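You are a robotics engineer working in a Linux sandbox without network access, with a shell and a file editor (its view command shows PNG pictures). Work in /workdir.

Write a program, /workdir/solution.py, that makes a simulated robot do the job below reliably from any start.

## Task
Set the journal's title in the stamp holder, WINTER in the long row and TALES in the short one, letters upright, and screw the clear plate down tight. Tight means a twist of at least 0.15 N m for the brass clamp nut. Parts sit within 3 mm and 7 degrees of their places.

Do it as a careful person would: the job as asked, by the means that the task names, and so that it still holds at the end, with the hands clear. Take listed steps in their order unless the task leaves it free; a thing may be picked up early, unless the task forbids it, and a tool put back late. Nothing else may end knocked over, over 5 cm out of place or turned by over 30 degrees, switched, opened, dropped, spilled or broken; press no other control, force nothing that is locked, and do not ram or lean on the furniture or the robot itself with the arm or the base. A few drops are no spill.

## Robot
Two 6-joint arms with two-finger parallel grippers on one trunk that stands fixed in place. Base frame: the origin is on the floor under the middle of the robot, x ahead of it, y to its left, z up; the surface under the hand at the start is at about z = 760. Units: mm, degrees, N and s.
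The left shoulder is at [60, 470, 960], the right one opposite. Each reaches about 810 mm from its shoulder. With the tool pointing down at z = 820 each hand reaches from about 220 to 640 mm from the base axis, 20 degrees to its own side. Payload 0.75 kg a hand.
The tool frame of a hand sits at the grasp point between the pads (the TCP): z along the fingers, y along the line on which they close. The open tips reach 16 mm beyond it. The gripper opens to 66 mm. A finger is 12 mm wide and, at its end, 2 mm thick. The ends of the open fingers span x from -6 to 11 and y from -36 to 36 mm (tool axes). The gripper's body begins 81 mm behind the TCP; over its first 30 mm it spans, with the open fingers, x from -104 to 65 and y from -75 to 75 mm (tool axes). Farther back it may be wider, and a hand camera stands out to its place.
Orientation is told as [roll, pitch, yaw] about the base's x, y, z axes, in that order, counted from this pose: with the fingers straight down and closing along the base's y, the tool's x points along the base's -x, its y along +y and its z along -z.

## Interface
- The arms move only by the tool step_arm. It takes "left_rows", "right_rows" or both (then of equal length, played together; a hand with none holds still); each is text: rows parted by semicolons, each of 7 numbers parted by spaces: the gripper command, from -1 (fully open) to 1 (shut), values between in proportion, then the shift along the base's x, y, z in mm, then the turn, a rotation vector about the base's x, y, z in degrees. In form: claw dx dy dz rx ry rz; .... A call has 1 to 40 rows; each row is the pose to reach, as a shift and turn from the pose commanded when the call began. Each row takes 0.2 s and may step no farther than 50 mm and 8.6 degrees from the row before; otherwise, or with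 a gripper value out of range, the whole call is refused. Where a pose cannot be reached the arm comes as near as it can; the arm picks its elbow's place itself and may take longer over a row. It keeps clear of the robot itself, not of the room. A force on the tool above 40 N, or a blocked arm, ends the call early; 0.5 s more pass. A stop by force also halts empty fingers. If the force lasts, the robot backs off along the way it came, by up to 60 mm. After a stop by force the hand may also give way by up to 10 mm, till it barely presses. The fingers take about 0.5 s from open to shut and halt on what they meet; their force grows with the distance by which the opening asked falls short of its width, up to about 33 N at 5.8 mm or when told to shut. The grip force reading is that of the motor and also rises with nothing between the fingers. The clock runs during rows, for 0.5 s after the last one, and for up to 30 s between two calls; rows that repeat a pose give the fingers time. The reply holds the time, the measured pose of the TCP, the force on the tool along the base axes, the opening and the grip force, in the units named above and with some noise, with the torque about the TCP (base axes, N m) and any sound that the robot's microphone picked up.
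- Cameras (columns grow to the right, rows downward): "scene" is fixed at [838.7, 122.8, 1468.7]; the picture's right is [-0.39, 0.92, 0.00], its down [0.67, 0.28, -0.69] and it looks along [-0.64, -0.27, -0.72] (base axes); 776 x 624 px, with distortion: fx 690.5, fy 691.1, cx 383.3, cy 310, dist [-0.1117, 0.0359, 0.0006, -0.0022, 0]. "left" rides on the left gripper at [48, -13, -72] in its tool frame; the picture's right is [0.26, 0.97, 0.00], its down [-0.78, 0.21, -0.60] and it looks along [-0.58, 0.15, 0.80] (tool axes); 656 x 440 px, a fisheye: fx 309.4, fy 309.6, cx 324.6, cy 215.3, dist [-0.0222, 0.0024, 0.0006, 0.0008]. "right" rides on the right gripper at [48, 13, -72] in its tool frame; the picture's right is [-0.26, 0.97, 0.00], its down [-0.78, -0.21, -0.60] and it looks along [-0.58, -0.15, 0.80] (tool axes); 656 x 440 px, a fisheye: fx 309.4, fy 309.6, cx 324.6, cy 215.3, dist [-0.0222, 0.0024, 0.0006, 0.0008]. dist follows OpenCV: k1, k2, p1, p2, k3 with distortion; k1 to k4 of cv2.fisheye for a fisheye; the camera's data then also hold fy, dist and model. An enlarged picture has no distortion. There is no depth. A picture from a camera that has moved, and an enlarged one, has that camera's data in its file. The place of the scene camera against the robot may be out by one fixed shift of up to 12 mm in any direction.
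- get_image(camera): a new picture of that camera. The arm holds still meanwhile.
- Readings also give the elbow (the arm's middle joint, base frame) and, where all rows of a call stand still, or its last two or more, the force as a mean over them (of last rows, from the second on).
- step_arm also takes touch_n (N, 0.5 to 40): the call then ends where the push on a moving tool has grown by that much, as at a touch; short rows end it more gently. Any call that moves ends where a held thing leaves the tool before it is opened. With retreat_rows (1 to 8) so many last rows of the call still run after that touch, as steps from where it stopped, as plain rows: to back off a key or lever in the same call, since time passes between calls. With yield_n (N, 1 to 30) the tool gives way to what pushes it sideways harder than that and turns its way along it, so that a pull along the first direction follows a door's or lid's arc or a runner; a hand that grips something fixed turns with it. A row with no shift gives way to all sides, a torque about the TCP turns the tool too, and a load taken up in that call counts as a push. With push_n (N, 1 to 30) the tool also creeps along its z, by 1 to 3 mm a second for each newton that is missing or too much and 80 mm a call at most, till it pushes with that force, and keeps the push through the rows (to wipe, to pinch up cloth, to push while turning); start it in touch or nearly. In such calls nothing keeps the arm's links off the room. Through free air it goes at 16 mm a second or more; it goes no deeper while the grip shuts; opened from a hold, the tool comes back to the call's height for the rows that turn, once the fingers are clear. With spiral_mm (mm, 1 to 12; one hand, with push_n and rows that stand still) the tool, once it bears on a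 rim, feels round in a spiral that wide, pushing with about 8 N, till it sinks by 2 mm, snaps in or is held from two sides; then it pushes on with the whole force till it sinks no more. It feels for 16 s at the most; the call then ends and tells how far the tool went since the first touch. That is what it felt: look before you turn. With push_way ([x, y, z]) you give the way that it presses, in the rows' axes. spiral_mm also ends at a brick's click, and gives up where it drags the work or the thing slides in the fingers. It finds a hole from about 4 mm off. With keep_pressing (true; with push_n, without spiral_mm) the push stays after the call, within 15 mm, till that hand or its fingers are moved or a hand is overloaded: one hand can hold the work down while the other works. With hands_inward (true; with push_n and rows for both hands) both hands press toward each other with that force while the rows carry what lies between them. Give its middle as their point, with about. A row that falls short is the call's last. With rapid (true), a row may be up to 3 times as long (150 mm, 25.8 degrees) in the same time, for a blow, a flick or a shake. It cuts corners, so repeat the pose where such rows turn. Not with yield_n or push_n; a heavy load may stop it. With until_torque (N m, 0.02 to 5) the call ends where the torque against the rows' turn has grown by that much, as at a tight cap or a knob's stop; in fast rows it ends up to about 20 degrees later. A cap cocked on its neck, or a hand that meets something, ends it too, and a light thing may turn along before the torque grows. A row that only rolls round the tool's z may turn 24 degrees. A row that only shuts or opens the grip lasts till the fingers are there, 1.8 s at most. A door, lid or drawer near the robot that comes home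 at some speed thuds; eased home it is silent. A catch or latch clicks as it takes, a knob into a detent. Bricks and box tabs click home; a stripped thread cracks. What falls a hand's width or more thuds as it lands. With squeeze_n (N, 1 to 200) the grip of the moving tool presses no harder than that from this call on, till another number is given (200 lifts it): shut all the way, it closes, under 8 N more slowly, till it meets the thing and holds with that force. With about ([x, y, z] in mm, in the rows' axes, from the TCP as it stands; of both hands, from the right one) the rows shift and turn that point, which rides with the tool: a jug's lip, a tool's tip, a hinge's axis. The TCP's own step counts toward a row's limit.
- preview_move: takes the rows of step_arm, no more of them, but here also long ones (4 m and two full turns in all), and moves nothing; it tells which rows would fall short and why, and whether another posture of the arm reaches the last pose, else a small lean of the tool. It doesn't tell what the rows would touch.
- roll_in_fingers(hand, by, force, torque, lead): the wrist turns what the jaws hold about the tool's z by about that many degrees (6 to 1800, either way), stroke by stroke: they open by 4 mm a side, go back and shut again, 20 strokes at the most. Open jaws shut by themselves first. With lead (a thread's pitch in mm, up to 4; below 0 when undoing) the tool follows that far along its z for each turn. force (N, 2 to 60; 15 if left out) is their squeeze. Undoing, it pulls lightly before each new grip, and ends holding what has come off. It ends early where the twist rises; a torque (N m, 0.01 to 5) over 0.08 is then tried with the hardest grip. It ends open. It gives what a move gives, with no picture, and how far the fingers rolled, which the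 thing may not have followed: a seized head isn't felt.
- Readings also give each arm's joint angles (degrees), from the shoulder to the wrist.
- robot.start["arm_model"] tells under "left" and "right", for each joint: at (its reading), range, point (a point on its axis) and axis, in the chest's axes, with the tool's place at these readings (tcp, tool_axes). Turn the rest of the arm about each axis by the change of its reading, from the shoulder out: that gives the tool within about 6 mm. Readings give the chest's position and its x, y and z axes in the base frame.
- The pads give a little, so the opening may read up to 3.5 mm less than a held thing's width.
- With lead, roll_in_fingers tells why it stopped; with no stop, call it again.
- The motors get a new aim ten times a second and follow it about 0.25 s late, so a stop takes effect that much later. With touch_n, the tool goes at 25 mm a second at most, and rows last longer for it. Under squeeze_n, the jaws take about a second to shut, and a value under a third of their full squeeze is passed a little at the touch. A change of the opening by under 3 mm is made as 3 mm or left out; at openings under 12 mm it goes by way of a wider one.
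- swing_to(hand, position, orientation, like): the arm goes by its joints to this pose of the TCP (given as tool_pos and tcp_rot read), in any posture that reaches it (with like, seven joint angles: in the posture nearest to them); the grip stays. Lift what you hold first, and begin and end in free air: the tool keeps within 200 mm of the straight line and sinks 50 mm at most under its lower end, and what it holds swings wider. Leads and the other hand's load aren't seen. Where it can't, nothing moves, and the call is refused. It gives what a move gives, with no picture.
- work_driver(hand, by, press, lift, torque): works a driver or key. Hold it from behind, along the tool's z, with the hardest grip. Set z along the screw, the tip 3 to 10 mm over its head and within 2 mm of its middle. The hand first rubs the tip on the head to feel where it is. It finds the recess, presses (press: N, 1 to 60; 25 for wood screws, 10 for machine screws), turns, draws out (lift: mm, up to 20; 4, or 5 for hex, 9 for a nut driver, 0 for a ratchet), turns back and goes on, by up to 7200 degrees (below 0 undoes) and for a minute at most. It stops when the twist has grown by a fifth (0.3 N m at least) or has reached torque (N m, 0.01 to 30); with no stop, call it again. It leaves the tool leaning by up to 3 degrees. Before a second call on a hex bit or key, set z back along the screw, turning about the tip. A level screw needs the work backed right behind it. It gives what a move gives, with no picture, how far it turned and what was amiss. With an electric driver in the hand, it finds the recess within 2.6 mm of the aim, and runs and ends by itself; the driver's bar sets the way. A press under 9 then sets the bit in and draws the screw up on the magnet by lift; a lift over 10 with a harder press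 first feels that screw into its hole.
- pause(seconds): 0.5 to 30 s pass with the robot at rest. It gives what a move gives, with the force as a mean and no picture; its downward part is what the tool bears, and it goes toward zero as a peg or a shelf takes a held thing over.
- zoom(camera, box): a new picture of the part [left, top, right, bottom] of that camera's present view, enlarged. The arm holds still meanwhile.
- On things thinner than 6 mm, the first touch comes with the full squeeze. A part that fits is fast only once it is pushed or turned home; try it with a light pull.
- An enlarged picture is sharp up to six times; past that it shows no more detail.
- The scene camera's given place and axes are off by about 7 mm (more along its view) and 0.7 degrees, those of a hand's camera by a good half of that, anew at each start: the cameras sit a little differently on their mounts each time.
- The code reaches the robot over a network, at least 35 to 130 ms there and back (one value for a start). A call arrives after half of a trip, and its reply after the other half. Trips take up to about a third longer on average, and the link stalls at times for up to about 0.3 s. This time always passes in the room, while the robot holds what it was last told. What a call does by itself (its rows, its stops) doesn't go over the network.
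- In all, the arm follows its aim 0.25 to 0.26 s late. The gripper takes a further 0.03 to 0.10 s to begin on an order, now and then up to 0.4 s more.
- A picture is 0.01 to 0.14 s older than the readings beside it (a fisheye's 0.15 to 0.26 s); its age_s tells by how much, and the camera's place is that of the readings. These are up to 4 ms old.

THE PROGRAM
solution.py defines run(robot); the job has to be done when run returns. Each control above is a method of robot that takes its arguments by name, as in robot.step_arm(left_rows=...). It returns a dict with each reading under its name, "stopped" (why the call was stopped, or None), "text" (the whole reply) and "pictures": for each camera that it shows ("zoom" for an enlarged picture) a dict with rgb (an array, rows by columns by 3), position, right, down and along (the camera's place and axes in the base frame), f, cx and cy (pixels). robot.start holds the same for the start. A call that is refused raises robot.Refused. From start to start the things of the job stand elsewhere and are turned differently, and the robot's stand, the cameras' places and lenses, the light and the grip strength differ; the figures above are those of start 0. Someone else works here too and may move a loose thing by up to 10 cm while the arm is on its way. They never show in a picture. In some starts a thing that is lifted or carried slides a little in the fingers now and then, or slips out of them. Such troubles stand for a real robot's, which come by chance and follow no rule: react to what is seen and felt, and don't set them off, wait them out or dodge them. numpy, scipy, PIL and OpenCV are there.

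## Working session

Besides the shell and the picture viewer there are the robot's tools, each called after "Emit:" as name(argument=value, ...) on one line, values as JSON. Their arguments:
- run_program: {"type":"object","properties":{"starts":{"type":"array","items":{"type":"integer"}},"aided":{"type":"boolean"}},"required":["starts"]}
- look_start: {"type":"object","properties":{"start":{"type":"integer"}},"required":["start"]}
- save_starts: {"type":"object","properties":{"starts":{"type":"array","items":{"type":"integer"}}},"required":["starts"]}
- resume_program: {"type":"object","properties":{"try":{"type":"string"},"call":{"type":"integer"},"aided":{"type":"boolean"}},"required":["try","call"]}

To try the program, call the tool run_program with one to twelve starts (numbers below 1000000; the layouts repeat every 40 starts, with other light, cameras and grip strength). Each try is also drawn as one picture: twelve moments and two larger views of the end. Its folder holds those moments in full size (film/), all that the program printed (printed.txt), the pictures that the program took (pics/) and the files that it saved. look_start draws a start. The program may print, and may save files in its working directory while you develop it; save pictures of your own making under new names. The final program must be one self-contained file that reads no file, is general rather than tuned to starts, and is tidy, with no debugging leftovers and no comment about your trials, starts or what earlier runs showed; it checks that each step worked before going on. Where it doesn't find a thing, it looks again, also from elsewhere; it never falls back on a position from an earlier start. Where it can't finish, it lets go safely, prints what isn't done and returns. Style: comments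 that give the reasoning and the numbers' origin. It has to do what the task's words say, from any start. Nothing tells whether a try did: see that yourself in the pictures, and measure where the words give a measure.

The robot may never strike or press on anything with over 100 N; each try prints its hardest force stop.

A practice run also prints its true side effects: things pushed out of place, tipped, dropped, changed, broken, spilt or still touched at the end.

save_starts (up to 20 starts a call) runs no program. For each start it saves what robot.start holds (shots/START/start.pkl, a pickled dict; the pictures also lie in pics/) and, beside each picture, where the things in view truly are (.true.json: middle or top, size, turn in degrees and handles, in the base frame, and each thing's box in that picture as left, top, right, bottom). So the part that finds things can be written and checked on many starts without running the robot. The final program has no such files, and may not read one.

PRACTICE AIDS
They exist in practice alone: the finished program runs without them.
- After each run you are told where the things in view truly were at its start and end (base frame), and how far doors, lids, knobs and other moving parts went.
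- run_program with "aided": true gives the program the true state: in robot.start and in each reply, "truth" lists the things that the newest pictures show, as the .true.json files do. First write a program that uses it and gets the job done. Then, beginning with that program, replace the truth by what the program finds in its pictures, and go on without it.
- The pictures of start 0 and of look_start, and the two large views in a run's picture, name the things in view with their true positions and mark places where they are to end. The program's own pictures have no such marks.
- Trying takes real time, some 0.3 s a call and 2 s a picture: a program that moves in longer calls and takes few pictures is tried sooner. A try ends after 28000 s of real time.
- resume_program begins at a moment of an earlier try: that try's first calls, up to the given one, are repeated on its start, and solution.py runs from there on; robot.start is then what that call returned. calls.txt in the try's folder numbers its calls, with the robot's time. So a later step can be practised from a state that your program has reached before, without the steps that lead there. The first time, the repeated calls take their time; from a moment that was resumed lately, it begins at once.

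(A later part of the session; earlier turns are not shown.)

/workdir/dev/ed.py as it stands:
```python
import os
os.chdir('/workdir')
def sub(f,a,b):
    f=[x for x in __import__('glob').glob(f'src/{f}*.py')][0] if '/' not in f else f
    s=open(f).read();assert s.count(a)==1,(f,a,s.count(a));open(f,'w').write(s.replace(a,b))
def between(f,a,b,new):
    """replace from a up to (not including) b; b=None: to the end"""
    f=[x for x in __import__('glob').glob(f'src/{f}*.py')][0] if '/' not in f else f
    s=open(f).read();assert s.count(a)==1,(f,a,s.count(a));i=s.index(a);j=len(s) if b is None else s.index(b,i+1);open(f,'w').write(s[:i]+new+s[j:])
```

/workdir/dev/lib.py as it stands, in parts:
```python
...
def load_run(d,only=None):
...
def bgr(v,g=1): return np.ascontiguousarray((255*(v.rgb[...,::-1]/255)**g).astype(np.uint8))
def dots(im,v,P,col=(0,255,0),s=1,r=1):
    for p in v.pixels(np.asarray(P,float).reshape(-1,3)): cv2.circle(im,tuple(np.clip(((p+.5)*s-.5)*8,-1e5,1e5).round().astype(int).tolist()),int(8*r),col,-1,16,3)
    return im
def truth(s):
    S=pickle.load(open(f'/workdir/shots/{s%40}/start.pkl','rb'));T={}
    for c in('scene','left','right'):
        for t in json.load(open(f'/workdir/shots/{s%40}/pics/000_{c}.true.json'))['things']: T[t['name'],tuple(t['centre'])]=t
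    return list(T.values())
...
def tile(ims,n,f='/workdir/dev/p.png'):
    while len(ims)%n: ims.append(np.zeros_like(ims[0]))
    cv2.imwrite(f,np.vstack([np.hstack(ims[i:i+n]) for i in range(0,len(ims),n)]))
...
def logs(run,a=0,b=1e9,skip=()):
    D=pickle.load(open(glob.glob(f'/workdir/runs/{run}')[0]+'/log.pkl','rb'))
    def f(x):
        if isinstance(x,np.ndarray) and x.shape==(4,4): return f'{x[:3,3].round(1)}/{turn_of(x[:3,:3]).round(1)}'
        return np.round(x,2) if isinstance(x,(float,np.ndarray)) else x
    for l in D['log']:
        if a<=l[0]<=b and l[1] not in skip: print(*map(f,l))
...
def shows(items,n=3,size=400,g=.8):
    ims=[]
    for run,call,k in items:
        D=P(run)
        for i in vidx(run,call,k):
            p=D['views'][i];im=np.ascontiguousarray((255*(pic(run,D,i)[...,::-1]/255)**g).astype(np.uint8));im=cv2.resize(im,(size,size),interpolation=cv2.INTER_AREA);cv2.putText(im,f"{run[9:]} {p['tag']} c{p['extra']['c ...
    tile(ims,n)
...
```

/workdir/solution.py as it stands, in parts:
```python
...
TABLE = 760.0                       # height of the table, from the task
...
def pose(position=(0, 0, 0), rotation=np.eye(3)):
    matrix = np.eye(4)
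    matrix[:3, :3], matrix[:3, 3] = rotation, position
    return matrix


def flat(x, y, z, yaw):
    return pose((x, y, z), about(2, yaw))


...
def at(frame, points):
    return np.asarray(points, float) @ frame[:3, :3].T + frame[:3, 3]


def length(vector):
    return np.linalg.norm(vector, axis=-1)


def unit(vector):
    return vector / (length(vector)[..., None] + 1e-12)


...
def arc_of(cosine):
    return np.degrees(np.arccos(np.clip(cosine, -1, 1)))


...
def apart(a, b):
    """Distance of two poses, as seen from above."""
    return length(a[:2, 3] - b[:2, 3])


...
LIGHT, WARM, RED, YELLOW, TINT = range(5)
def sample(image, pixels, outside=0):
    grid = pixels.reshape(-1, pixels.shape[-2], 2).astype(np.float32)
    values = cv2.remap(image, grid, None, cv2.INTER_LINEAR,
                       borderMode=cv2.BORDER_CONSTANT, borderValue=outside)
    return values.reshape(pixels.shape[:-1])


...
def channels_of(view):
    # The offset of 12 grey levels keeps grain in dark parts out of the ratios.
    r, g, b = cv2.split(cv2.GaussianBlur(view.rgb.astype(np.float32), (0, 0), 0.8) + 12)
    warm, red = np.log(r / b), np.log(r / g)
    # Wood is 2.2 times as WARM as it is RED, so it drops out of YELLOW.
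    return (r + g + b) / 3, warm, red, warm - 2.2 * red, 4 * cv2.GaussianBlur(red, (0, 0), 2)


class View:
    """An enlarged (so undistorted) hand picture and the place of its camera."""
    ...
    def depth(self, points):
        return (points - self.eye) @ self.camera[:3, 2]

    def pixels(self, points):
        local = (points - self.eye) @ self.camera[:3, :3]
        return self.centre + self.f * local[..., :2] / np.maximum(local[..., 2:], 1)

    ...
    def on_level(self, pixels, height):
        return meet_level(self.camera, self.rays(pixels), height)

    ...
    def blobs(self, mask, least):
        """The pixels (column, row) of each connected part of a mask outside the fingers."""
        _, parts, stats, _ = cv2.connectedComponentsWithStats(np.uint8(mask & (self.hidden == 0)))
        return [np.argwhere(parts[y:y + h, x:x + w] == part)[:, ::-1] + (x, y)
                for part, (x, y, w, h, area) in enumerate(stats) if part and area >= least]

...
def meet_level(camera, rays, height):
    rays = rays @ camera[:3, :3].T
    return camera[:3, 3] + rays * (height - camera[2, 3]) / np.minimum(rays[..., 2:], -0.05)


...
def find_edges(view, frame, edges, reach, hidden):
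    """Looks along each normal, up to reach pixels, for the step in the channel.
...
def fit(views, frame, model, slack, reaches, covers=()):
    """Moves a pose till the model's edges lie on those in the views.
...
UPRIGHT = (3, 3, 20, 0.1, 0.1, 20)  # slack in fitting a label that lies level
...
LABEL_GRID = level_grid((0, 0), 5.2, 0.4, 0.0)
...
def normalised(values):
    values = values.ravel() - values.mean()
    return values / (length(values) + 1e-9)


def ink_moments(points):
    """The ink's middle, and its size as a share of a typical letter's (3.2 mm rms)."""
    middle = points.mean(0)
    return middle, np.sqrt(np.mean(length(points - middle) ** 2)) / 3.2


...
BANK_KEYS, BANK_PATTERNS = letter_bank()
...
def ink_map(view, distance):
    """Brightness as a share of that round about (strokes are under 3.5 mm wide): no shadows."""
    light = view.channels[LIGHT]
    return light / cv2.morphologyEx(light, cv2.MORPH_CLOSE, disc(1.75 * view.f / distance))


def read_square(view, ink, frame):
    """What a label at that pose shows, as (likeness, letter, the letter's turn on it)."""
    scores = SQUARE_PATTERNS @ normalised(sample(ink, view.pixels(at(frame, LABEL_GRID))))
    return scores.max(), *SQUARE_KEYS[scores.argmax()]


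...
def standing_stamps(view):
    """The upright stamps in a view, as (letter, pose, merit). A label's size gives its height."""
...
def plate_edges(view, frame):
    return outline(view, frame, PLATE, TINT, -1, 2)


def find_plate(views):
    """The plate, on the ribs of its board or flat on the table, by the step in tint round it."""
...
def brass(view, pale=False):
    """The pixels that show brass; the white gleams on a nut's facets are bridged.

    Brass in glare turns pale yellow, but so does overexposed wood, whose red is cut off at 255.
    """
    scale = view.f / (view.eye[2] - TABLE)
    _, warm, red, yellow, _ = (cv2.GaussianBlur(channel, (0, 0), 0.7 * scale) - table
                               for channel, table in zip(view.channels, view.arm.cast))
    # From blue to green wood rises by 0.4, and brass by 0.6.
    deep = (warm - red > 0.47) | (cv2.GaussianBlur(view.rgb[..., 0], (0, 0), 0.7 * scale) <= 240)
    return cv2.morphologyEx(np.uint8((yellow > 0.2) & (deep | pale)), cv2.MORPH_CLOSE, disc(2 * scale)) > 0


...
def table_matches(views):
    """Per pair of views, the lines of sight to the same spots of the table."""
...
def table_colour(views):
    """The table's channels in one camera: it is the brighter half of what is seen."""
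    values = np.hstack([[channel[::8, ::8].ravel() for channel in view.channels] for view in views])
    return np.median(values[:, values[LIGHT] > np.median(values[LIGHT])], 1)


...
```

View /workdir/dev/p.png

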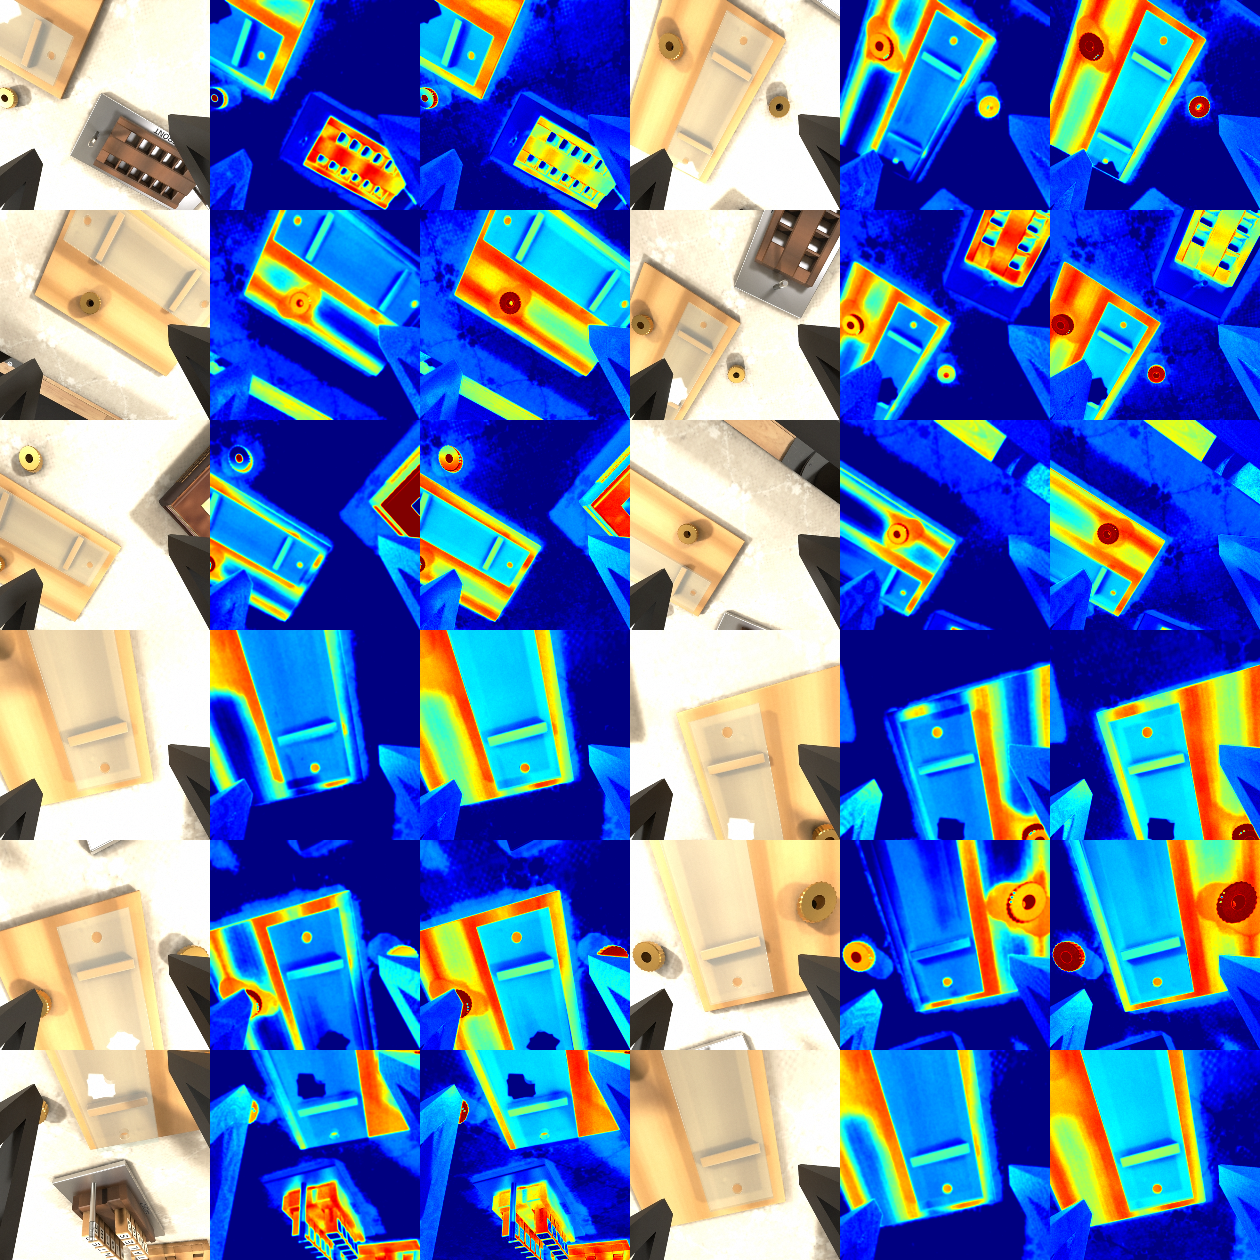

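```bash
cd /workdir/dev; grep -n "RED\b\|, red\b\|red,\|red)" ../solution.py | cut -c1-150; python3 - <<'E'
from ed import *
sub('b_view','''    return (r + g + b) / 3, warm, red, warm - 2.2 * red, 4 * cv2.GaussianBlur(red, (0, 0), 2)
''','''    yellow = warm - 2.2 * red
    # Overexposure cuts red off first; RED is then told from WARM, as for wood.
    red += np.clip((r - 252) / 10, 0, 1) * np.maximum(yellow, 0) / 2.2
    return (r + g + b) / 3, warm, red, yellow, 4 * cv2.GaussianBlur(red, (0, 0), 2)
''')
sub('c3','''    _, warm, red, yellow, _ = (cv2.GaussianBlur(channel, (0, 0), 0.7 * scale) - table
                               for channel, table in zip(view.channels, view.arm.cast))
    # From blue to green wood rises by 0.4, and brass by 0.6.
    deep = (warm - red > 0.47) | (cv2''','''    warm, yellow = (cv2.GaussianBlur(view.channels[channel], (0, 0), 0.7 * scale) - view.arm.cast[channel]
                    for channel in (WARM, YELLOW))
    # This is the log ratio of green to blue, which is 0.4 for wood and 0.6 for brass.
    deep = ((1.2 * warm + yellow) / 2.2 > 0.47) | (cv2''')
E
cat > t_q2.py <<'E'
"""plate finders, old against new channels"""
import lib
from lib import *
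from multiprocessing import Pool
new=View.channels
@functools.lru_cache(maxsize=4)
def old(view):
    r, g, b = cv2.split(cv2.GaussianBlur(view.rgb.astype(np.float32), (0, 0), 0.8) + 12)
    warm, red = np.log(r / b), np.log(r / g)
    return (r + g + b) / 3, warm, red, warm - 2.2 * red, 4 * cv2.GaussianBlur(red, (0, 0), 2)
_fit=fit;LAST=[]
def fit2(*a,**k):
    r=_fit(*a,**k);LAST.append(r);return r
lib.fit=fit2
def one(r):
    s=int(r.split('start')[1]);D,A,V=load_run(r,lambda i,p:i<20 or p['tag'] in('take_plate','look_at_ends'));o=[]
    S=V[:20];E=V[20:25];t=[t for t in truth(s) if 'plate' in t['name']][0]['centre']
    for ch in(property(old),new):
        View.channels=ch
        for k in A: A[k].cast=table_colour([v for v in S if v.arm is A[k]])
        LAST.clear();f=find_plate(S);F,sh,_=max(LAST,key=lambda x:x[1]);txt='%.2f %s'%(sh,(F[:3,3]-t).round())
        if len(E)==5 and f is not None:
            g,sh,n=_fit(E[:4],f,plate_edges,(4,4,4,.1,.1,3),(6,3,1.5,.7));h,sh2,n2=_fit(E[4:],g,plate_edges,(4,4,4,.1,.1,3),(6,3,1.5,.7));txt+=' %.2f %s %.2f'%(sh,(g[:3,3]-t).round(1),sh2)
        o.append(txt)
    return f'{r[:3]} {r[9:]} {A["right"].cast[0]:.0f} '+' | '.join(o)
if __name__=='__main__':
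    R=[r.split('/')[3] for r in sorted(glob.glob('/workdir/runs/054*/log.pkl')+glob.glob('/workdir/runs/044*/log.pkl')+glob.glob('/workdir/runs/039*/log.pkl'))]
    print(*Pool(2).map(one,R,1),sep='\n')
E
time python3 t_q2.py
```

```text
105:# reads 0.5 in WARM, the stamps' rubber 0.8 in RED and brass 0.3 in YELLOW. TINT is
106:# RED smoothed and amplified, so that the clear plate takes 0.3 and more off it.
107:LIGHT, WARM, RED, YELLOW, TINT = range(5)
125:    warm, red = np.log(r / b), np.log(r / g)
126:    # Wood is 2.2 times as WARM as it is RED, so it drops out of YELLOW.
127:    return (r + g + b) / 3, warm, red, warm - 2.2 * red, 4 * cv2.GaussianBlur(red, (0, 0), 2)
299:    Returns its grid of points, its LIGHT, WARM and RED (0 on the table),
308:                                             for channel in (WARM, RED)])
511:                      outline(view, frame, RUBBER, RED, step=1.2)])
518:    red = (view.channels[RED] > view.arm.cast[RED] + 0.55) & (view.mask(covers, 2.5 * scale) == 0)
519:    for pixels in view.blobs(red, 6 * scale ** 2):
637:    """Whether the plate is on: the brown rail between the rows is 0.2 in RED, under the plate -0.05."""
643:        reds.append(view.values(RED, rail)[shown] - view.arm.cast[RED])
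740:        slopes = np.clip(np.gradient(maps[RED]), -0.03, 0.03)
806:    _, warm, red, yellow, _ = (cv2.GaussianBlur(channel, (0, 0), 0.7 * scale) - table
870:    light, warm, red = (cv2.medianBlur(values, 5) for values in maps)
872:    bare = seen & (light > -1) & (abs(warm) < 0.2) & (abs(red) < 0.12)
873:    wood = (light > -0.7) & (warm > 0) & (abs(warm - 2.2 * red) < 0.2)
1814:        # On the holder it has just been measured, and a stud keeps it in its place.
039 320 238 0.89 [0. 3. 4.] 0.99 [-0.   3.1  2.4] 1.00 | 0.91 [0. 3. 3.] 0.99 [-0.   3.   2.4] 1.00
039 322 234 0.60 [-7. -2.  4.] 0.84 [-8.1 -0.7  1.5] 1.00 | 0.67 [-8. -2.  3.] 0.85 [-8.1 -1.   1.8] 1.00
039 328 202 0.56 [-3. -2.  4.] 0.91 [-3.9 -0.5  0.5] 1.00 | 0.56 [-3. -2.  4.] 0.91 [-3.9 -0.5  0.5] 1.00
039 333 206 0.77 [-6. -5.  4.] 1.00 [-5.6 -4.9  2.4] 1.00 | 0.77 [-6. -5.  4.] 1.00 [-5.6 -4.9  2.4] 1.00
039 336 232 0.79 [2. 3. 4.] 0.93 [1.9 3.1 2. ] 0.98 | 0.82 [2. 3. 4.] 0.92 [2.  2.9 2.1] 1.00
039 338 231 0.73 [-3.  2.  5.] 0.70 [-3.9  1.7  2.4] 0.59 | 0.75 [-3.  2.  5.] 0.79 [-3.9  1.7  2.3] 0.90
039 341 228 0.56 [1. 2. 4.] 1.00 [0.7 2.3 1.3] 0.98 | 0.58 [-0.  2.  3.] 1.00 [0.7 2.2 1.4] 0.98
039 346 229 0.58 [-5. -3.  3.] 0.90 [-4.4 -1.9  1.8] 1.00 | 0.68 [-4. -2.  5.] 0.93 [-4.4 -2.   1.9] 1.00
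039 350 215 0.77 [-4. -2.  4.] 0.97 [-3.6 -2.1  1.8] 1.00 | 0.77 [-4. -2.  4.] 0.97 [-3.6 -2.1  1.8] 1.00
039 353 225 0.81 [-4. -0.  3.] 0.92 [-4.5 -0.9  2.6] 1.00 | 0.81 [-4. -0.  3.] 0.93 [-4.5 -0.9  2.6] 1.00
039 355 222 0.79 [1. 8. 5.] 0.96 [1.4 8.  3.4] 1.00 | 0.83 [1. 8. 5.] 0.96 [1.4 8.  3.5] 1.00
039 359 208 0.82 [-4. -3.  5.] 0.99 [-4.7 -3.2  2.8] 1.00 | 0.82 [-4. -3.  5.] 0.99 [-4.7 -3.2  2.8] 1.00
044 440 223 0.79 [0. 4. 4.] 1.00 [0.7 3.8 1.8] 1.00 | 0.79 [0. 4. 4.] 1.00 [0.7 3.8 1.8] 1.00
044 443 244 0.78 [-4. -3.  4.] 0.93 [-5.1 -3.6  3.2] 1.00 | 0.80 [-4. -3.  4.] 0.93 [-5.1 -3.6  3.3] 1.00
044 445 229 0.89 [2. 2. 4.] 0.88 [2.1 1.5 2.9] 1.00 | 0.95 [2. 1. 4.] 0.88 [2.1 1.5 2.9] 1.00
044 448 226 0.60 [-3. -1.  2.] 0.99 [-2.5 -0.   1.2] 1.00 | 0.62 [-2. -1.  4.] 0.99 [-2.5 -0.   1.2] 1.00
044 451 226 0.76 [1. 0. 4.] 0.87 [ 0.5 -0.2  3.1] 1.00 | 0.80 [1. 0. 4.] 0.87 [ 0.5 -0.3  3.1] 1.00
044 454 244 0.60 [5. 1. 3.] 0.90 [4.6 1.3 0.6] 0.94 | 0.65 [5. 1. 3.] 0.89 [4.6 1.3 0.7] 0.95
044 458 219 0.67 [-3.  4.  3.] 0.90 [-2.4  3.6  2. ] 1.00 | 0.67 [-3.  4.  3.] 0.90 [-2.4  3.6  2. ] 1.00
044 460 190 0.71 [-10.  -3.   2.] 0.92 [-8.9 -2.2  2.3] 1.00 | 0.71 [-10.  -2.   2.] 0.91 [-8.9 -2.2  2.3] 1.00
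044 462 254 0.57 [-5. -0.  2.] 0.82 [-4.8 -0.4  3. ] 0.84 | 0.75 [-5. -1.  3.] 1.00 [-4.8 -0.4  3.2] 1.00
044 468 234 0.91 [7. 3. 2.] 0.97 [6.6 3.2 2.5] 1.00 | 0.94 [7. 3. 2.] 0.96 [6.6 3.2 2.5] 1.00
044 473 251 0.76 [-4. -1.  3.] 0.86 [-3.9 -0.6  2.1] 1.00 | 0.79 [-4. -1.  3.] 0.95 [-3.9 -0.6  2.5] 1.00
044 476 221 0.67 [-2. -3.  2.] 0.95 [-2.3 -2.4  2.1] 0.99 | 0.69 [-2. -3.  2.] 0.95 [-2.3 -2.4  2.2] 0.99
054 250 258 0.65 [-2. -3.  4.] 0.77 [-2.1 -2.7  2.3] 0.82 | 0.70 [-2. -3.  4.] 0.81 [-1.9 -2.8  2.7] 1.00
054 542 261 0.68 [-5. -0.  3.] 0.64 [-4.9 -0.7  2.5] 0.62 | 0.78 [-5. -1.  3.] 0.90 [-4.8 -0.7  3.1] 0.82
054 602 214 0.54 [-7. -2.  3.] 0.66 [-7.6 -0.8  2.4] 0.99 | 0.54 [-7. -2.  3.] 0.66 [-7.6 -0.8  2.4] 0.99
054 607 223 0.59 [-0. -4.  4.] 0.94 [-0.9 -3.9  1.6] 0.97 | 0.63 [-0. -4.  4.] 0.95 [-0.9 -3.9  1.6] 0.97
054 616 189 0.71 [1. 2. 4.] 0.95 [0.7 2.6 3. ] 1.00 | 0.71 [1. 2. 4.] 0.95 [0.7 2.6 3. ] 1.00
054 629 212 0.58 [ 2. -3.  1.] 0.83 [ 3.1 -3.   1.3] 1.00 | 0.58 [ 2. -3.  1.] 0.83 [ 3.1 -3.   1.3] 1.00
054 635 219 0.74 [2. 8. 5.] 0.95 [1.5 7.8 3.4] 1.00 | 0.74 [2. 8. 5.] 0.95 [1.5 7.8 3.4] 1.00
054 636 266 0.45 [-1. -3.  3.] | 0.56 [-2. -3.  3.] 0.56 [-2.2 -1.9  0. ] 0.92
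054 664 223 0.77 [-7.  1.  5.] 0.90 [-6.6  0.6  2. ] 1.00 | 0.77 [-7.  1.  5.] 0.90 [-6.6  0.6  2. ] 1.00
054 673 243 0.70 [-4. -0.  2.] 0.73 [-4.6 -0.2  2.3] 1.00 | 0.75 [-4. -0.  2.] 0.83 [-4.6 -0.2  2.4] 1.00
real	1m35.676s
user	2m55.136s
sys	0m11.489s
```

```bash
cd /workdir/dev; sed -n '/^def find_edges/,/^def fit/p' ../solution.py; sed -n '/^def outline/,/^def [a-n]/p' ../solution.py; cat > t_q3.py <<'E'
from lib import *
D,A,V=load_run('054_start636',lambda i,p:p['tag'] in('look_at_ends','take_plate'))
T=flat(386,-327,782,-90);ims=[]
for G in(V[:4],V[5:9]):
    f,sh,n=fit(G,T,plate_edges,(4,4,4,.1,.1,3),(6,3,1.5,.7));print(f[:3,3],sh,n)
    for v in G:
        e=plate_edges(v,f);t,nm,w,seen=find_edges(v,f,e,3,v.hidden);miss=np.sum((t-v.pixels(at(f,e[:,:3])))*nm,1);ok=(w>0)&(abs(miss)<1.6)
        im=cv2.applyColorMap(np.uint8(np.clip(v.channels[TINT]/1.5,0,1)*255),cv2.COLORMAP_BONE)
        dots(im,v,at(f,e[ok,:3]),(0,255,0),r=3);dots(im,v,at(f,e[seen&(w>0)&~ok,:3]),(0,255,255),r=3);dots(im,v,at(f,e[seen&(w==0),:3]),(0,0,255),r=3)
        ims.append(cv2.resize(im,(320,320),interpolation=cv2.INTER_AREA))
for v in V[:4]: ims.append(cv2.resize(bgr(v,2),(320,320),interpolation=cv2.INTER_AREA))
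tile(ims,4)
E
python3 t_q3.py
```

```text
def find_edges(view, frame, edges, reach, hidden):
    """Looks along each normal, up to reach pixels, for the step in the channel.

    Returns the steps' pixels, the normals, weights (0 where there is no step),
    and which points are in view at all.
    """
    pixels, normals = project_edges(view, frame, edges)
    shifts = np.arange(-reach - 2, reach + 3)
    across = pixels[:, None] + normals[:, None] * shifts[:, None]
    profiles = np.zeros(across.shape[:2], np.float32)
    for channel in np.unique(edges[:, 9]).astype(int):
        rows = edges[:, 9] == channel
        beside = 1.5 * normals[rows, None, ::-1] * (1, -1)
        values = sum(sample(view.channels[channel], across[rows] + k * beside) for k in (-1, 0, 1)) / 3
        profiles[rows] = values / (values.mean(1, keepdims=True) + 1) if channel == LIGHT else values
    slopes = profiles[:, 2:] - profiles[:, :-2]
    slopes = np.where(edges[:, 6:9].any(1)[:, None], slopes, abs(slopes))
    blind = cv2.dilate(sample(hidden, across, 1), np.ones((1, 5), np.uint8))[:, 2:-2] > 0
    before, middle, after = slopes[:, :-2], slopes[:, 1:-1], slopes[:, 2:]
    # 0.04 is about three times the grain's share in a slope.
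    peaks = (middle >= before) & (middle > after) & (middle > 0.04) & ~blind
    merit = peaks * np.sqrt(abs(middle)) * np.exp(-0.7 * (shifts[2:-2] / reach) ** 2)
    best = np.arange(len(edges)), merit.argmax(1)
    a, b, c = before[best], middle[best], after[best]
    shift = best[1] - reach + peaks[best] * 0.5 * (a - c) / np.minimum(a - 2 * b + c, -1e-6)
    seen = ~blind[:, reach] & (view.depth(at(frame, edges[:, :3])) > 15)
    return pixels + normals * shift[:, None], normals, seen * peaks[best] * np.clip(b / 0.16, 0, 1), seen


def fit(views, frame, model, slack, reaches, covers=()):
def outline(view, frame, body, channel, sign=1, step=1.5):
    """The silhouette of a convex body; sign tells if the channel is higher inside."""
    hull = cv2.convexHull(view.pixels(at(frame, body)).astype(np.float32), returnPoints=False)[:, 0]
    eye, rows = at(inverse(frame), view.eye), []
    for a, b in zip(body[hull], body[np.roll(hull, 1)]):
        inward = unit(np.cross(a - eye, b - eye))
        inward *= np.sign(inward @ (body.mean(0) - eye))
        rows.append(edge(a, b, sign * inward, channel, step, trim=min(1, length(a - b) / 2)))
    return np.vstack(rows)


def project_edges(view, frame, edges):
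    """Pixels of the sample points, and their normals toward the higher side."""
    pixels = view.pixels(at(frame, edges[:, :3]))
    along, higher = (view.pixels(at(frame, edges[:, :3] + 0.1 * edges[:, i:i + 3])) - pixels
                     for i in (3, 6))
    normals = unit(along)[:, ::-1] * (1, -1)
    return pixels, normals * np.where(np.sum(higher * normals, 1) < 0, -1, 1)[:, None]


def find_edges(view, frame, edges, reach, hidden):
[ 385.82 -326.93  779.03] 0.5594149908592322 306
[ 385.95 -326.94  779.89] 0.6084558823529411 331
```

View /workdir/dev/p.png

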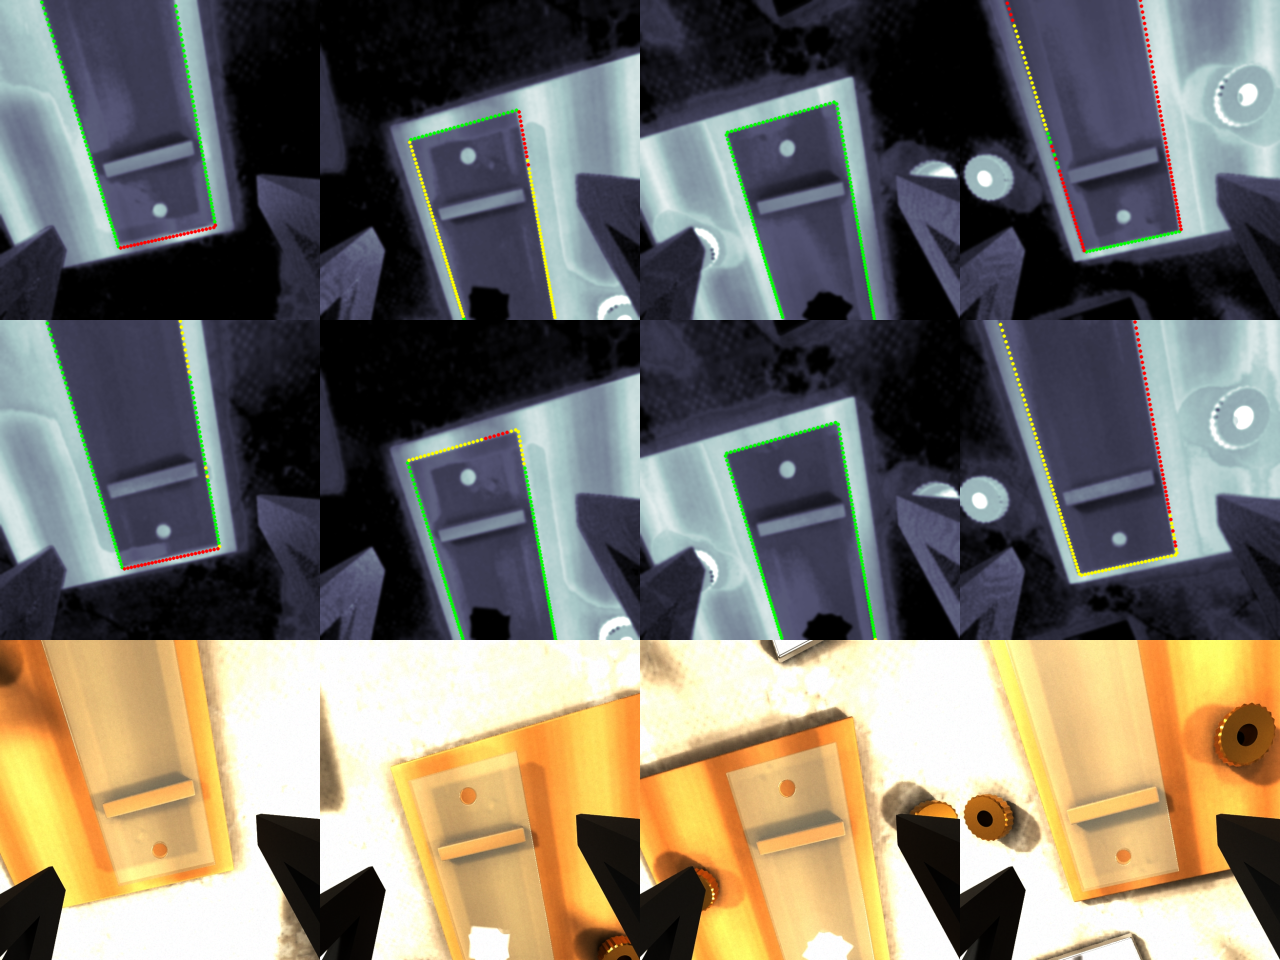

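```bash
cd /workdir/dev; sed -n '/^def table_features/,/^def table_colour/p' ../solution.py; cat > t_q4.py <<'E'
import lib
from lib import *
from multiprocessing import Pool
def one(r):
    s=int(r.split('start')[1]);D,A,V=load_run(r,lambda i,p:i<20 or p['tag'] in('take_plate','look_at_ends'))
    S=V[:20];E=V[20:24];M=table_matches(S);o=f'{r[9:]} '
    for k in A:
        m=[(i,j,a,b) for i,j,a,b in M if S[i].arm is A[k] and S[j].arm is A[k]]
        d=np.concatenate([length(meet_level(S[i].camera,a,TABLE)-meet_level(S[j].camera,b,TABLE)) for i,j,a,b in m]) if m else np.zeros(1)
        o+=f'{k} pairs {len(m)} pts {len(d)} med {np.median(d):.2f} | '
    t=[t for t in truth(s) if 'plate' in t['name']][0]['centre'];f=find_plate(S);rng=np.random.default_rng(0)
    if f is not None:
        w=[fit(E,f@flat(*rng.uniform(-1,1,2)*(60,40),0,rng.uniform(-12,12)),plate_edges,(4,4,4,.1,.1,3),(6,3,1.5,.7)) for _ in range(14)]
        o+='wrong '+str(np.sort([x[1] for x in w if apart(x[0],f)>5])[-4:])
    return o
if __name__=='__main__':
    R=[r.split('/')[3] for r in sorted(glob.glob('/workdir/runs/054*/log.pkl'))]
    print(*Pool(2).map(one,R,1),sep='\n')
E
time python3 t_q4.py; python3 -c "
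from lib import *
logs('054_start636',0,215,skip=('plate on',))" | cut -c1-170 | head -20
```

```text
def table_features(view):
    """SIFT features of the table's pattern: their lines of sight and descriptors."""
    step = 0.5
    grid = level_grid(view.on_level(np.array([[328, 328]]), TABLE)[0], 190, step, TABLE)
    light = view.values(LIGHT, grid)
    pattern = np.clip(128 + 600 * (light / (cv2.GaussianBlur(light, (0, 0), 12) + 1) - 1), 0, 255)
    usable = view.shows(grid) & (length(grid - view.eye) < 340) & (view.values(WARM, grid) < 0.5)
    keys, descriptors = cv2.SIFT_create(900, contrastThreshold=0.008).detectAndCompute(
        pattern.astype(np.uint8), cv2.erode(usable.astype(np.uint8), disc(8)))
    points = grid[0, 0] + step * np.array([(*key.pt, 0) for key in keys]).reshape(-1, 3)
    return points, view.rays(view.pixels(points)), descriptors


def table_matches(views):
    """Per pair of views, the lines of sight to the same spots of the table."""
    features, matches = [table_features(view) for view in views], []
    for i, j in itertools.combinations(range(len(views)), 2):
        (points_i, rays_i, looks_i), (points_j, rays_j, looks_j) = features[i], features[j]
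        # Uncalibrated views disagree by up to 45 mm, less than the pattern's repeat.
        near = length(points_i[:, None] - points_j) < 45
        if near.sum() < 50:
            continue
        pairs = np.array([(found[0].queryIdx, found[0].trainIdx) for found in
                          cv2.BFMatcher().knnMatch(looks_i, looks_j, 2, near.astype(np.uint8))
                          if len(found) == 2 and found[0].distance < 0.75 * found[1].distance])
        if len(pairs) < 8:
            continue
        a, b = points_i[pairs[:, 0], :2].copy(), points_j[pairs[:, 1], :2].copy()
        _, agree = cv2.estimateAffine2D(a, b, ransacReprojThreshold=1.2)
        if agree is not None and agree.sum() >= 8:
            pairs = pairs[agree[:, 0] > 0][:60]
            matches.append((i, j, rays_i[pairs[:, 0]], rays_j[pairs[:, 1]]))
    return matches


def find_fingers(arm, views):
    """Shifts the camera's mount till the fingers' outline lies on that in the views."""
    def model(view, frame):
        edges = np.vstack([outline(view, frame, blade, LIGHT, -1, 1.0)
                           for blade in finger_hulls(view.width)[:2]])
        return edges[edges[:, 2] > -10]

    for view in views:
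        view.place(np.eye(4))
        view.hidden[:] = 0
    fingers, share, _ = fit(views, np.eye(4), model, (4, 4, 7, 0.01, 0.01, 0.01), (9, 5, 2, 1, 0.5))
    if share > 0.5:
        arm.mount = inverse(fingers) @ arm.mount
    for view in views:
        view.place()
    return share


def table_colour(views):
250 left pairs 12 pts 422 med 0.27 | right pairs 16 pts 365 med 0.21 | wrong [0.56 0.58 0.59 0.61]
542 left pairs 13 pts 464 med 0.14 | right pairs 16 pts 345 med 0.15 | wrong [0.7  0.72 0.72 0.73]
602 left pairs 12 pts 473 med 0.14 | right pairs 23 pts 809 med 0.24 | wrong [0.45 0.45 0.46 0.46]
607 left pairs 11 pts 364 med 0.25 | right pairs 23 pts 941 med 0.24 | wrong [0.68 0.73 0.73 0.74]
616 left pairs 10 pts 397 med 0.18 | right pairs 23 pts 811 med 0.21 | wrong [0.74 0.74 0.74 0.74]
629 left pairs 13 pts 518 med 0.29 | right pairs 22 pts 824 med 0.34 | wrong [0.62 0.64 0.64 0.65]
635 left pairs 11 pts 459 med 0.23 | right pairs 22 pts 928 med 0.34 | wrong [0.7  0.71 0.74 0.75]
636 left pairs 10 pts 347 med 0.17 | right pairs 13 pts 202 med 0.25 | wrong [0.44 0.44 0.44 0.46]
664 left pairs 12 pts 349 med 0.24 | right pairs 22 pts 754 med 0.22 | wrong [0.69 0.74 0.74 0.74]
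673 left pairs 11 pts 381 med 0.13 | right pairs 19 pts 407 med 0.22 | wrong [0.65 0.65 0.67 0.68]
3 begin survey 3.5 4.2
82 holder 0.1 0.0 0 [-1.7  0.2 -0.8]/[0.  0.  1.4]
93 locate nut [ 334.8 -266.8  819.9]/[-0.  0. -0.] 0.04 10 [0.04 0.05 0.04 0.04 0.04 0.05 0.03 0.06 0.02 0.06 0.06 0.04 0.03 0.03] 0.11
104 locate nut [ 689.7 -336.3  848.7]/[ 0. -0.  0.] 0.27 45 [0.27 0.22 0.24 0.18 0.13 0.37 0.24 0.32 0.28 0.24 0.21 0.14 0.18 0.27] 0.23
114 locate nut [ 321.  -291.7  781. ]/[ 0. -0.  0.] 0.7 167 [0.7  0.51 0.38 0.43 0.35 0.42 0.4  0.33 0.32 0.4  0.4  0.37 0.34 0.37] 0.0
125 locate nut [ 332.6 -250.4  791.1]/[-0.  0. -0.] 0.01 3 [0.01 0.01 0.   0.   0.01 0.02 0.01 0.04 0.08 0.02 0.01 0.02 0.01 0.02] 0.0
135 locate nut [ 455.5 -288.   770.4]/[-0. -0. -0.] 0.69 165 [0.69 0.49 0.39 0.31 0.33 0.38 0.38 0.33 0.37 0.39 0.36 0.35 0.32 0.38] 0.0
145 locate nut [ 512.9 -568.6  750.5]/[ 0. -0. -0.] 0.34 80 [0.34 0.31 0.08 0.05 0.04 0.12 0.12 0.1  0.06 0.06 0.06 0.09 0.06 0.07] 0.07
156 locate nut [ 614.7 -621.8  788.7]/[-64.9  72.   64.9] 0.38 63 [0.12 0.1  0.11 0.08 0.24 0.38 0.1  0.07 0.07 0.1  0.23 0.24 0.16 0.11] 0.2
167 locate nut [ 638.6 -381.6  756.2]/[ -0. 180.  -0.] 0.46 110 [0.42 0.46 0.23 0.27 0.31 0.36 0.25 0.28 0.27 0.27 0.29 0.4  0.3  0.25] 0.07
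178 locate nut [ 323.4 -269.8  774.9]/[ 0. -0.  0.] 0.05 12 [0.05 0.   0.   0.   0.   0.   0.   0.   0.   0.   0.   0.   0.   0.  ] 0.17
188 locate nut [ 585.  -599.1  886.4]/[ 0. -0. -0.] 0.13 24 [0.13 0.07 0.05 0.1  0.1  0.13 0.06 0.11 0.12 0.06 0.08 0.12 0.07 0.08] 0.12
198 locate nut [ 456.  -288.4  771.3]/[-0.  0.  0.] 0.68 139 [0.68 0.51 0.45 0.41 0.31 0.27 0.27 0.21 0.29 0.29 0.31 0.37 0.38 0.41] 0.0
198 begin draw_holder 90.5 521.5
209 begin survey 90.5 544.0
real	0m43.845s
user	1m19.720s
sys	0m6.169s
```

```bash
cd /workdir/dev; sed -n '/def plate_near/,/def look_at_ends/p' ../src/f_job.py; sed -n '/^def standing_stamps/,/^def lying_stamps/p' ../solution.py;  sed -n '/^def read_label/,/^def [a-z]/p' ../solution.py; cat > t_q5.py <<'E'
from lib import *
D,A,V=load_run('054_start636',lambda i,p:p['tag']=='scan' and i<310)
p=np.array([[368,201,808.]]);ims=[]
for v in V:
    if v.shows(p)[0] and v.depth(p)[0]>50:
        x,y=v.pixels(p)[0].round().astype(int);f=[(k,round(s,2)) for k,T,s in standing_stamps(v) if length(T[:2,3]-p[0,:2])<14]
        im=cv2.copyMakeBorder(bgr(v),80,80,80,80,0)[y:y+160,x:x+160];im=cv2.resize(im,(210,210));cv2.putText(im,f'{v.index}{v.arm.side[0]} {f}',(3,14),0,.45,(255,0,0),1);ims.append(im)
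tile(ims,6)
E
python3 t_q5.py
```

```text
    def plate_near(self, views, near):
        frame, share, count = fit(views, near, plate_edges, (4, 4, 4, 0.1, 0.1, 3), (6, 3, 1.5, 0.7))
        NOTE("plate", share, count, inverse(near) @ frame)
        if share < 0.55 or count < 40:
            raise Trouble("the clear plate is not where it should be")
        return frame

    def look_at_ends(self, plate):
def standing_stamps(view):
    """The upright stamps in a view, as (letter, pose, merit). A label's size gives its height."""
    height, found = TABLE + 46, []
    ink = ink_map(view, view.eye[2] - height)
    for pixels in view.blobs(ink < 0.62, 20):
        middle, size = ink_moments(view.on_level(pixels, height))
        # Beyond a slant of 42 degrees a label on a stamp's side would pass for its top.
        if not 0.6 < size < 1.5 or arc_of(unit(view.eye - middle)[2]) > 42:
            continue
        scores = BANK_PATTERNS @ normalised(sample(ink, view.pixels(middle + size * LABEL_GRID)))
        for index in np.argsort(-scores)[:8]:
            if scores[index] < 0.65:
                break
            yaw, glyph_middle, glyph_size = BANK_KEYS[index]
            guess = flat(*view.eye + (middle - view.eye) * glyph_size / size, yaw) @ pose(-glyph_middle)
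            frame, share, count = fit([view], guess, label_border, UPRIGHT, (0.8, 0.8, 0.4))
            likeness, letter, turned = read_square(view, ink, frame)
            # True readings have a likeness of 0.9 and more.
            if likeness > 0.85 and share > 0.7 and count > 65:
                frame = refined(view, letter, frame @ flat(0, 0, 0, turned))
                # A stamp stands on the table (42), the rack (58) or something between.
                if 35 < frame[2, 3] - TABLE < 64:
                    found.append((letter, frame, count))
                break
    return found


def lying(x, y, z, yaw):
    """The pose of a stamp that lies with its middle there and its top toward the yaw."""
    return flat(x, y, z, yaw) @ pose((21, 0, 0), about(1, 90))


def is_lying(frame):
    return frame[2, 2] < 0.5


def middle_of(frame):
    return at(frame, (0, 0, -21))


def lying_edges(view, frame):
    return np.vstack([outline(view, frame, np.vstack([WOOD, RUBBER]), WARM, step=1.2),
                      outline(view, frame, RUBBER, RED, step=1.2)])


def lying_stamps(view, standing):
```

View /workdir/dev/p.png

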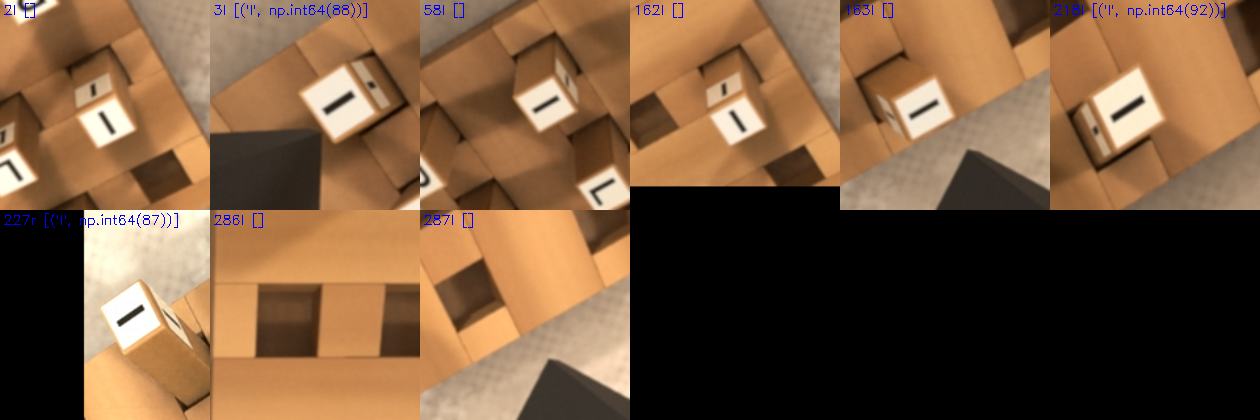

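```bash
cd /workdir/dev; sed -n '/^def ink_map/,/^def standing_stamps/p' ../solution.py; cat > t_q6.py <<'E'
from lib import *
D,A,V=load_run('054_start636',lambda i,p:i in(2,3,58,162,163,218))
p=np.array([[368,201,808.]])
for view in V:
    height=TABLE+46;ink = ink_map(view, view.eye[2] - height)
    for pixels in view.blobs(ink < 0.62, 20):
        middle, size = ink_moments(view.on_level(pixels, height))
        if length(middle[:2]-p[0,:2])>9: continue
        scores = BANK_PATTERNS @ normalised(sample(ink, view.pixels(middle + size * LABEL_GRID)))
        print(view.index,len(pixels),middle,'size %.2f slant %.0f'%(size,arc_of(unit(view.eye - middle)[2])),np.sort(scores)[-3:])
        for index in np.argsort(-scores)[:3]:
            yaw, glyph_middle, glyph_size = BANK_KEYS[index]
            guess = flat(*view.eye + (middle - view.eye) * glyph_size / size, yaw) @ pose(-glyph_middle)
            frame, share, count = fit([view], guess, label_border, UPRIGHT, (0.8, 0.8, 0.4))
            print('    ',glyph_size,guess[:3,3],frame[:3,3],round(share,2),count,read_square(view, ink, frame))
E
python3 t_q6.py
```

```text
def ink_map(view, distance):
    """Brightness as a share of that round about (strokes are under 3.5 mm wide): no shadows."""
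    light = view.channels[LIGHT]
    return light / cv2.morphologyEx(light, cv2.MORPH_CLOSE, disc(1.75 * view.f / distance))


def read_square(view, ink, frame):
    """What a label at that pose shows, as (likeness, letter, the letter's turn on it)."""
    scores = SQUARE_PATTERNS @ normalised(sample(ink, view.pixels(at(frame, LABEL_GRID))))
    return scores.max(), *SQUARE_KEYS[scores.argmax()]


def refined(view, letter, frame):
    """In glare the wood's edge may pass for the label's, which puts a stamp 10 mm too high.
    So the ink is fitted first, and the border only from close to where it then has to be."""
    whole = np.vstack([ink_edges(letter), label_border(view, frame)])
    frame, _, _ = fit([view], frame, lambda view, frame: ink_edges(letter), UPRIGHT, (0.8, 0.8, 0.4))
    frame, _, _ = fit([view], frame, lambda view, frame: whole, UPRIGHT, [0.3])
    return flat(*frame[:3, 3], yaw_of(frame))


def standing_stamps(view):
2 23 [362.54 199.94 806.  ] size 0.31 slant 27 [0.78 0.79 0.79]
     0.7870491576423656 [514.62 137.26 481.4 ] [514.48 137.27 481.49] 0.27 25 (np.float32(0.7788048), 'I', 0)
     0.7870491576423656 [514.66 137.35 481.4 ] [514.41 137.13 481.45] 0.27 25 (np.float32(0.769972), 'I', 180)
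     0.7870491576423656 [514.62 137.27 481.4 ] [514.43 137.1  481.51] 0.26 24 (np.float32(0.77356696), 'I', 0)
2 64 [374.2  198.07 806.  ] size 0.72 slant 29 [0.95 0.98 0.99]
     0.7870491576423656 [384.7  194.07 785.99] [385.06 195.1  786.94] 0.5 46 (np.float32(0.55323386), 'I', 0)
     0.7870491576423656 [384.7  193.98 785.99] [384.54 193.4  787.79] 0.5 46 (np.float32(0.48207307), 'I', 0)
     0.7870491576423656 [384.71 194.07 785.99] [384.12 194.19 787.1 ] 0.37 34 (np.float32(0.787883), 'I', 180)
3 140 [372.59 198.65 806.  ] size 0.76 slant 14 [0.95 0.99 0.99]
     0.7870491576423656 [370.64 199.15 798.03] [374.15 198.21 813.01] 0.98 88 (np.float32(0.98018956), 'I', 180)
     0.7870491576423656 [370.64 199.06 798.03] [374.13 198.22 812.93] 0.98 88 (np.float32(0.9804592), 'I', 0)
     0.7870491576423656 [370.64 199.15 798.03] [374.14 198.21 812.94] 0.98 88 (np.float32(0.980535), 'I', 180)
58 72 [372.4  197.38 806.  ] size 0.72 slant 24 [0.95 0.99 0.99]
     0.7870491576423656 [367.68 190.4  786.99] [367.95 190.39 784.45] 0.5 46 (np.float32(0.5534343), 'I', 180)
     0.7870491576423656 [367.68 190.49 786.99] [367.99 190.45 784.62] 0.5 46 (np.float32(0.5567939), 'I', 0)
     0.7870491576423656 [367.68 190.4  786.99] [368.25 191.15 789.2 ] 0.39 36 (np.float32(0.83773154), 'I', 0)
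162 21 [362.23 200.36 806.  ] size 0.30 slant 27 [0.77 0.77 0.77]
     0.7870491576423656 [522.37 126.32 461.94] [522.1  125.88 462.36] 0.23 21 (np.float32(0.6969432), 'I', 180)
     0.7870491576423656 [522.36 126.32 461.94] [522.06 125.85 462.46] 0.23 21 (np.float32(0.68265456), 'I', 180)
     0.7870491576423656 [522.32 126.24 461.94] [522.04 125.76 462.33] 0.24 22 (np.float32(0.6618052), 'I', 0)
162 63 [373.88 198.31 806.  ] size 0.72 slant 30 [0.95 0.98 0.99]
     0.7870491576423656 [383.96 194.   786.64] [383.08 194.31 788.36] 0.45 41 (np.float32(0.849806), 'I', 180)
     0.7870491576423656 [383.96 193.91 786.64] [383.88 193.58 788.33] 0.5 46 (np.float32(0.66262656), 'I', 0)
     0.7870491576423656 [383.96 194.   786.64] [383.14 194.39 788.43] 0.42 39 (np.float32(0.85071844), 'I', 0)
163 89 [373.02 199.48 806.  ] size 0.73 slant 22 [0.95 0.99 0.99]
     0.7870491576423656 [369.97 205.36 789.59] [370.7  205.69 790.13] 0.5 46 (np.float32(0.77794546), 'I', 0)
     0.7870491576423656 [369.97 205.26 789.59] [370.73 205.61 790.32] 0.5 46 (np.float32(0.7823306), 'I', 180)
     0.7870491576423656 [369.97 205.36 789.59] [371.35 202.61 797.26] 0.59 54 (np.float32(0.9350736), 'I', 0)
218 145 [373.46 198.25 806.  ] size 0.75 slant 11 [0.94 0.99 0.99]
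     0.7870491576423656 [371.52 197.87 796.  ] [374.56 198.44 811.79] 1.0 92 (np.float32(0.97325146), 'I', 0)
     0.7870491576423656 [371.52 197.96 796.  ] [374.56 198.44 811.81] 1.0 92 (np.float32(0.97323716), 'I', 0)
     0.7870491576423656 [371.51 197.87 796.  ] [374.56 198.44 811.81] 1.0 92 (np.float32(0.97314614), 'I', 0)
```

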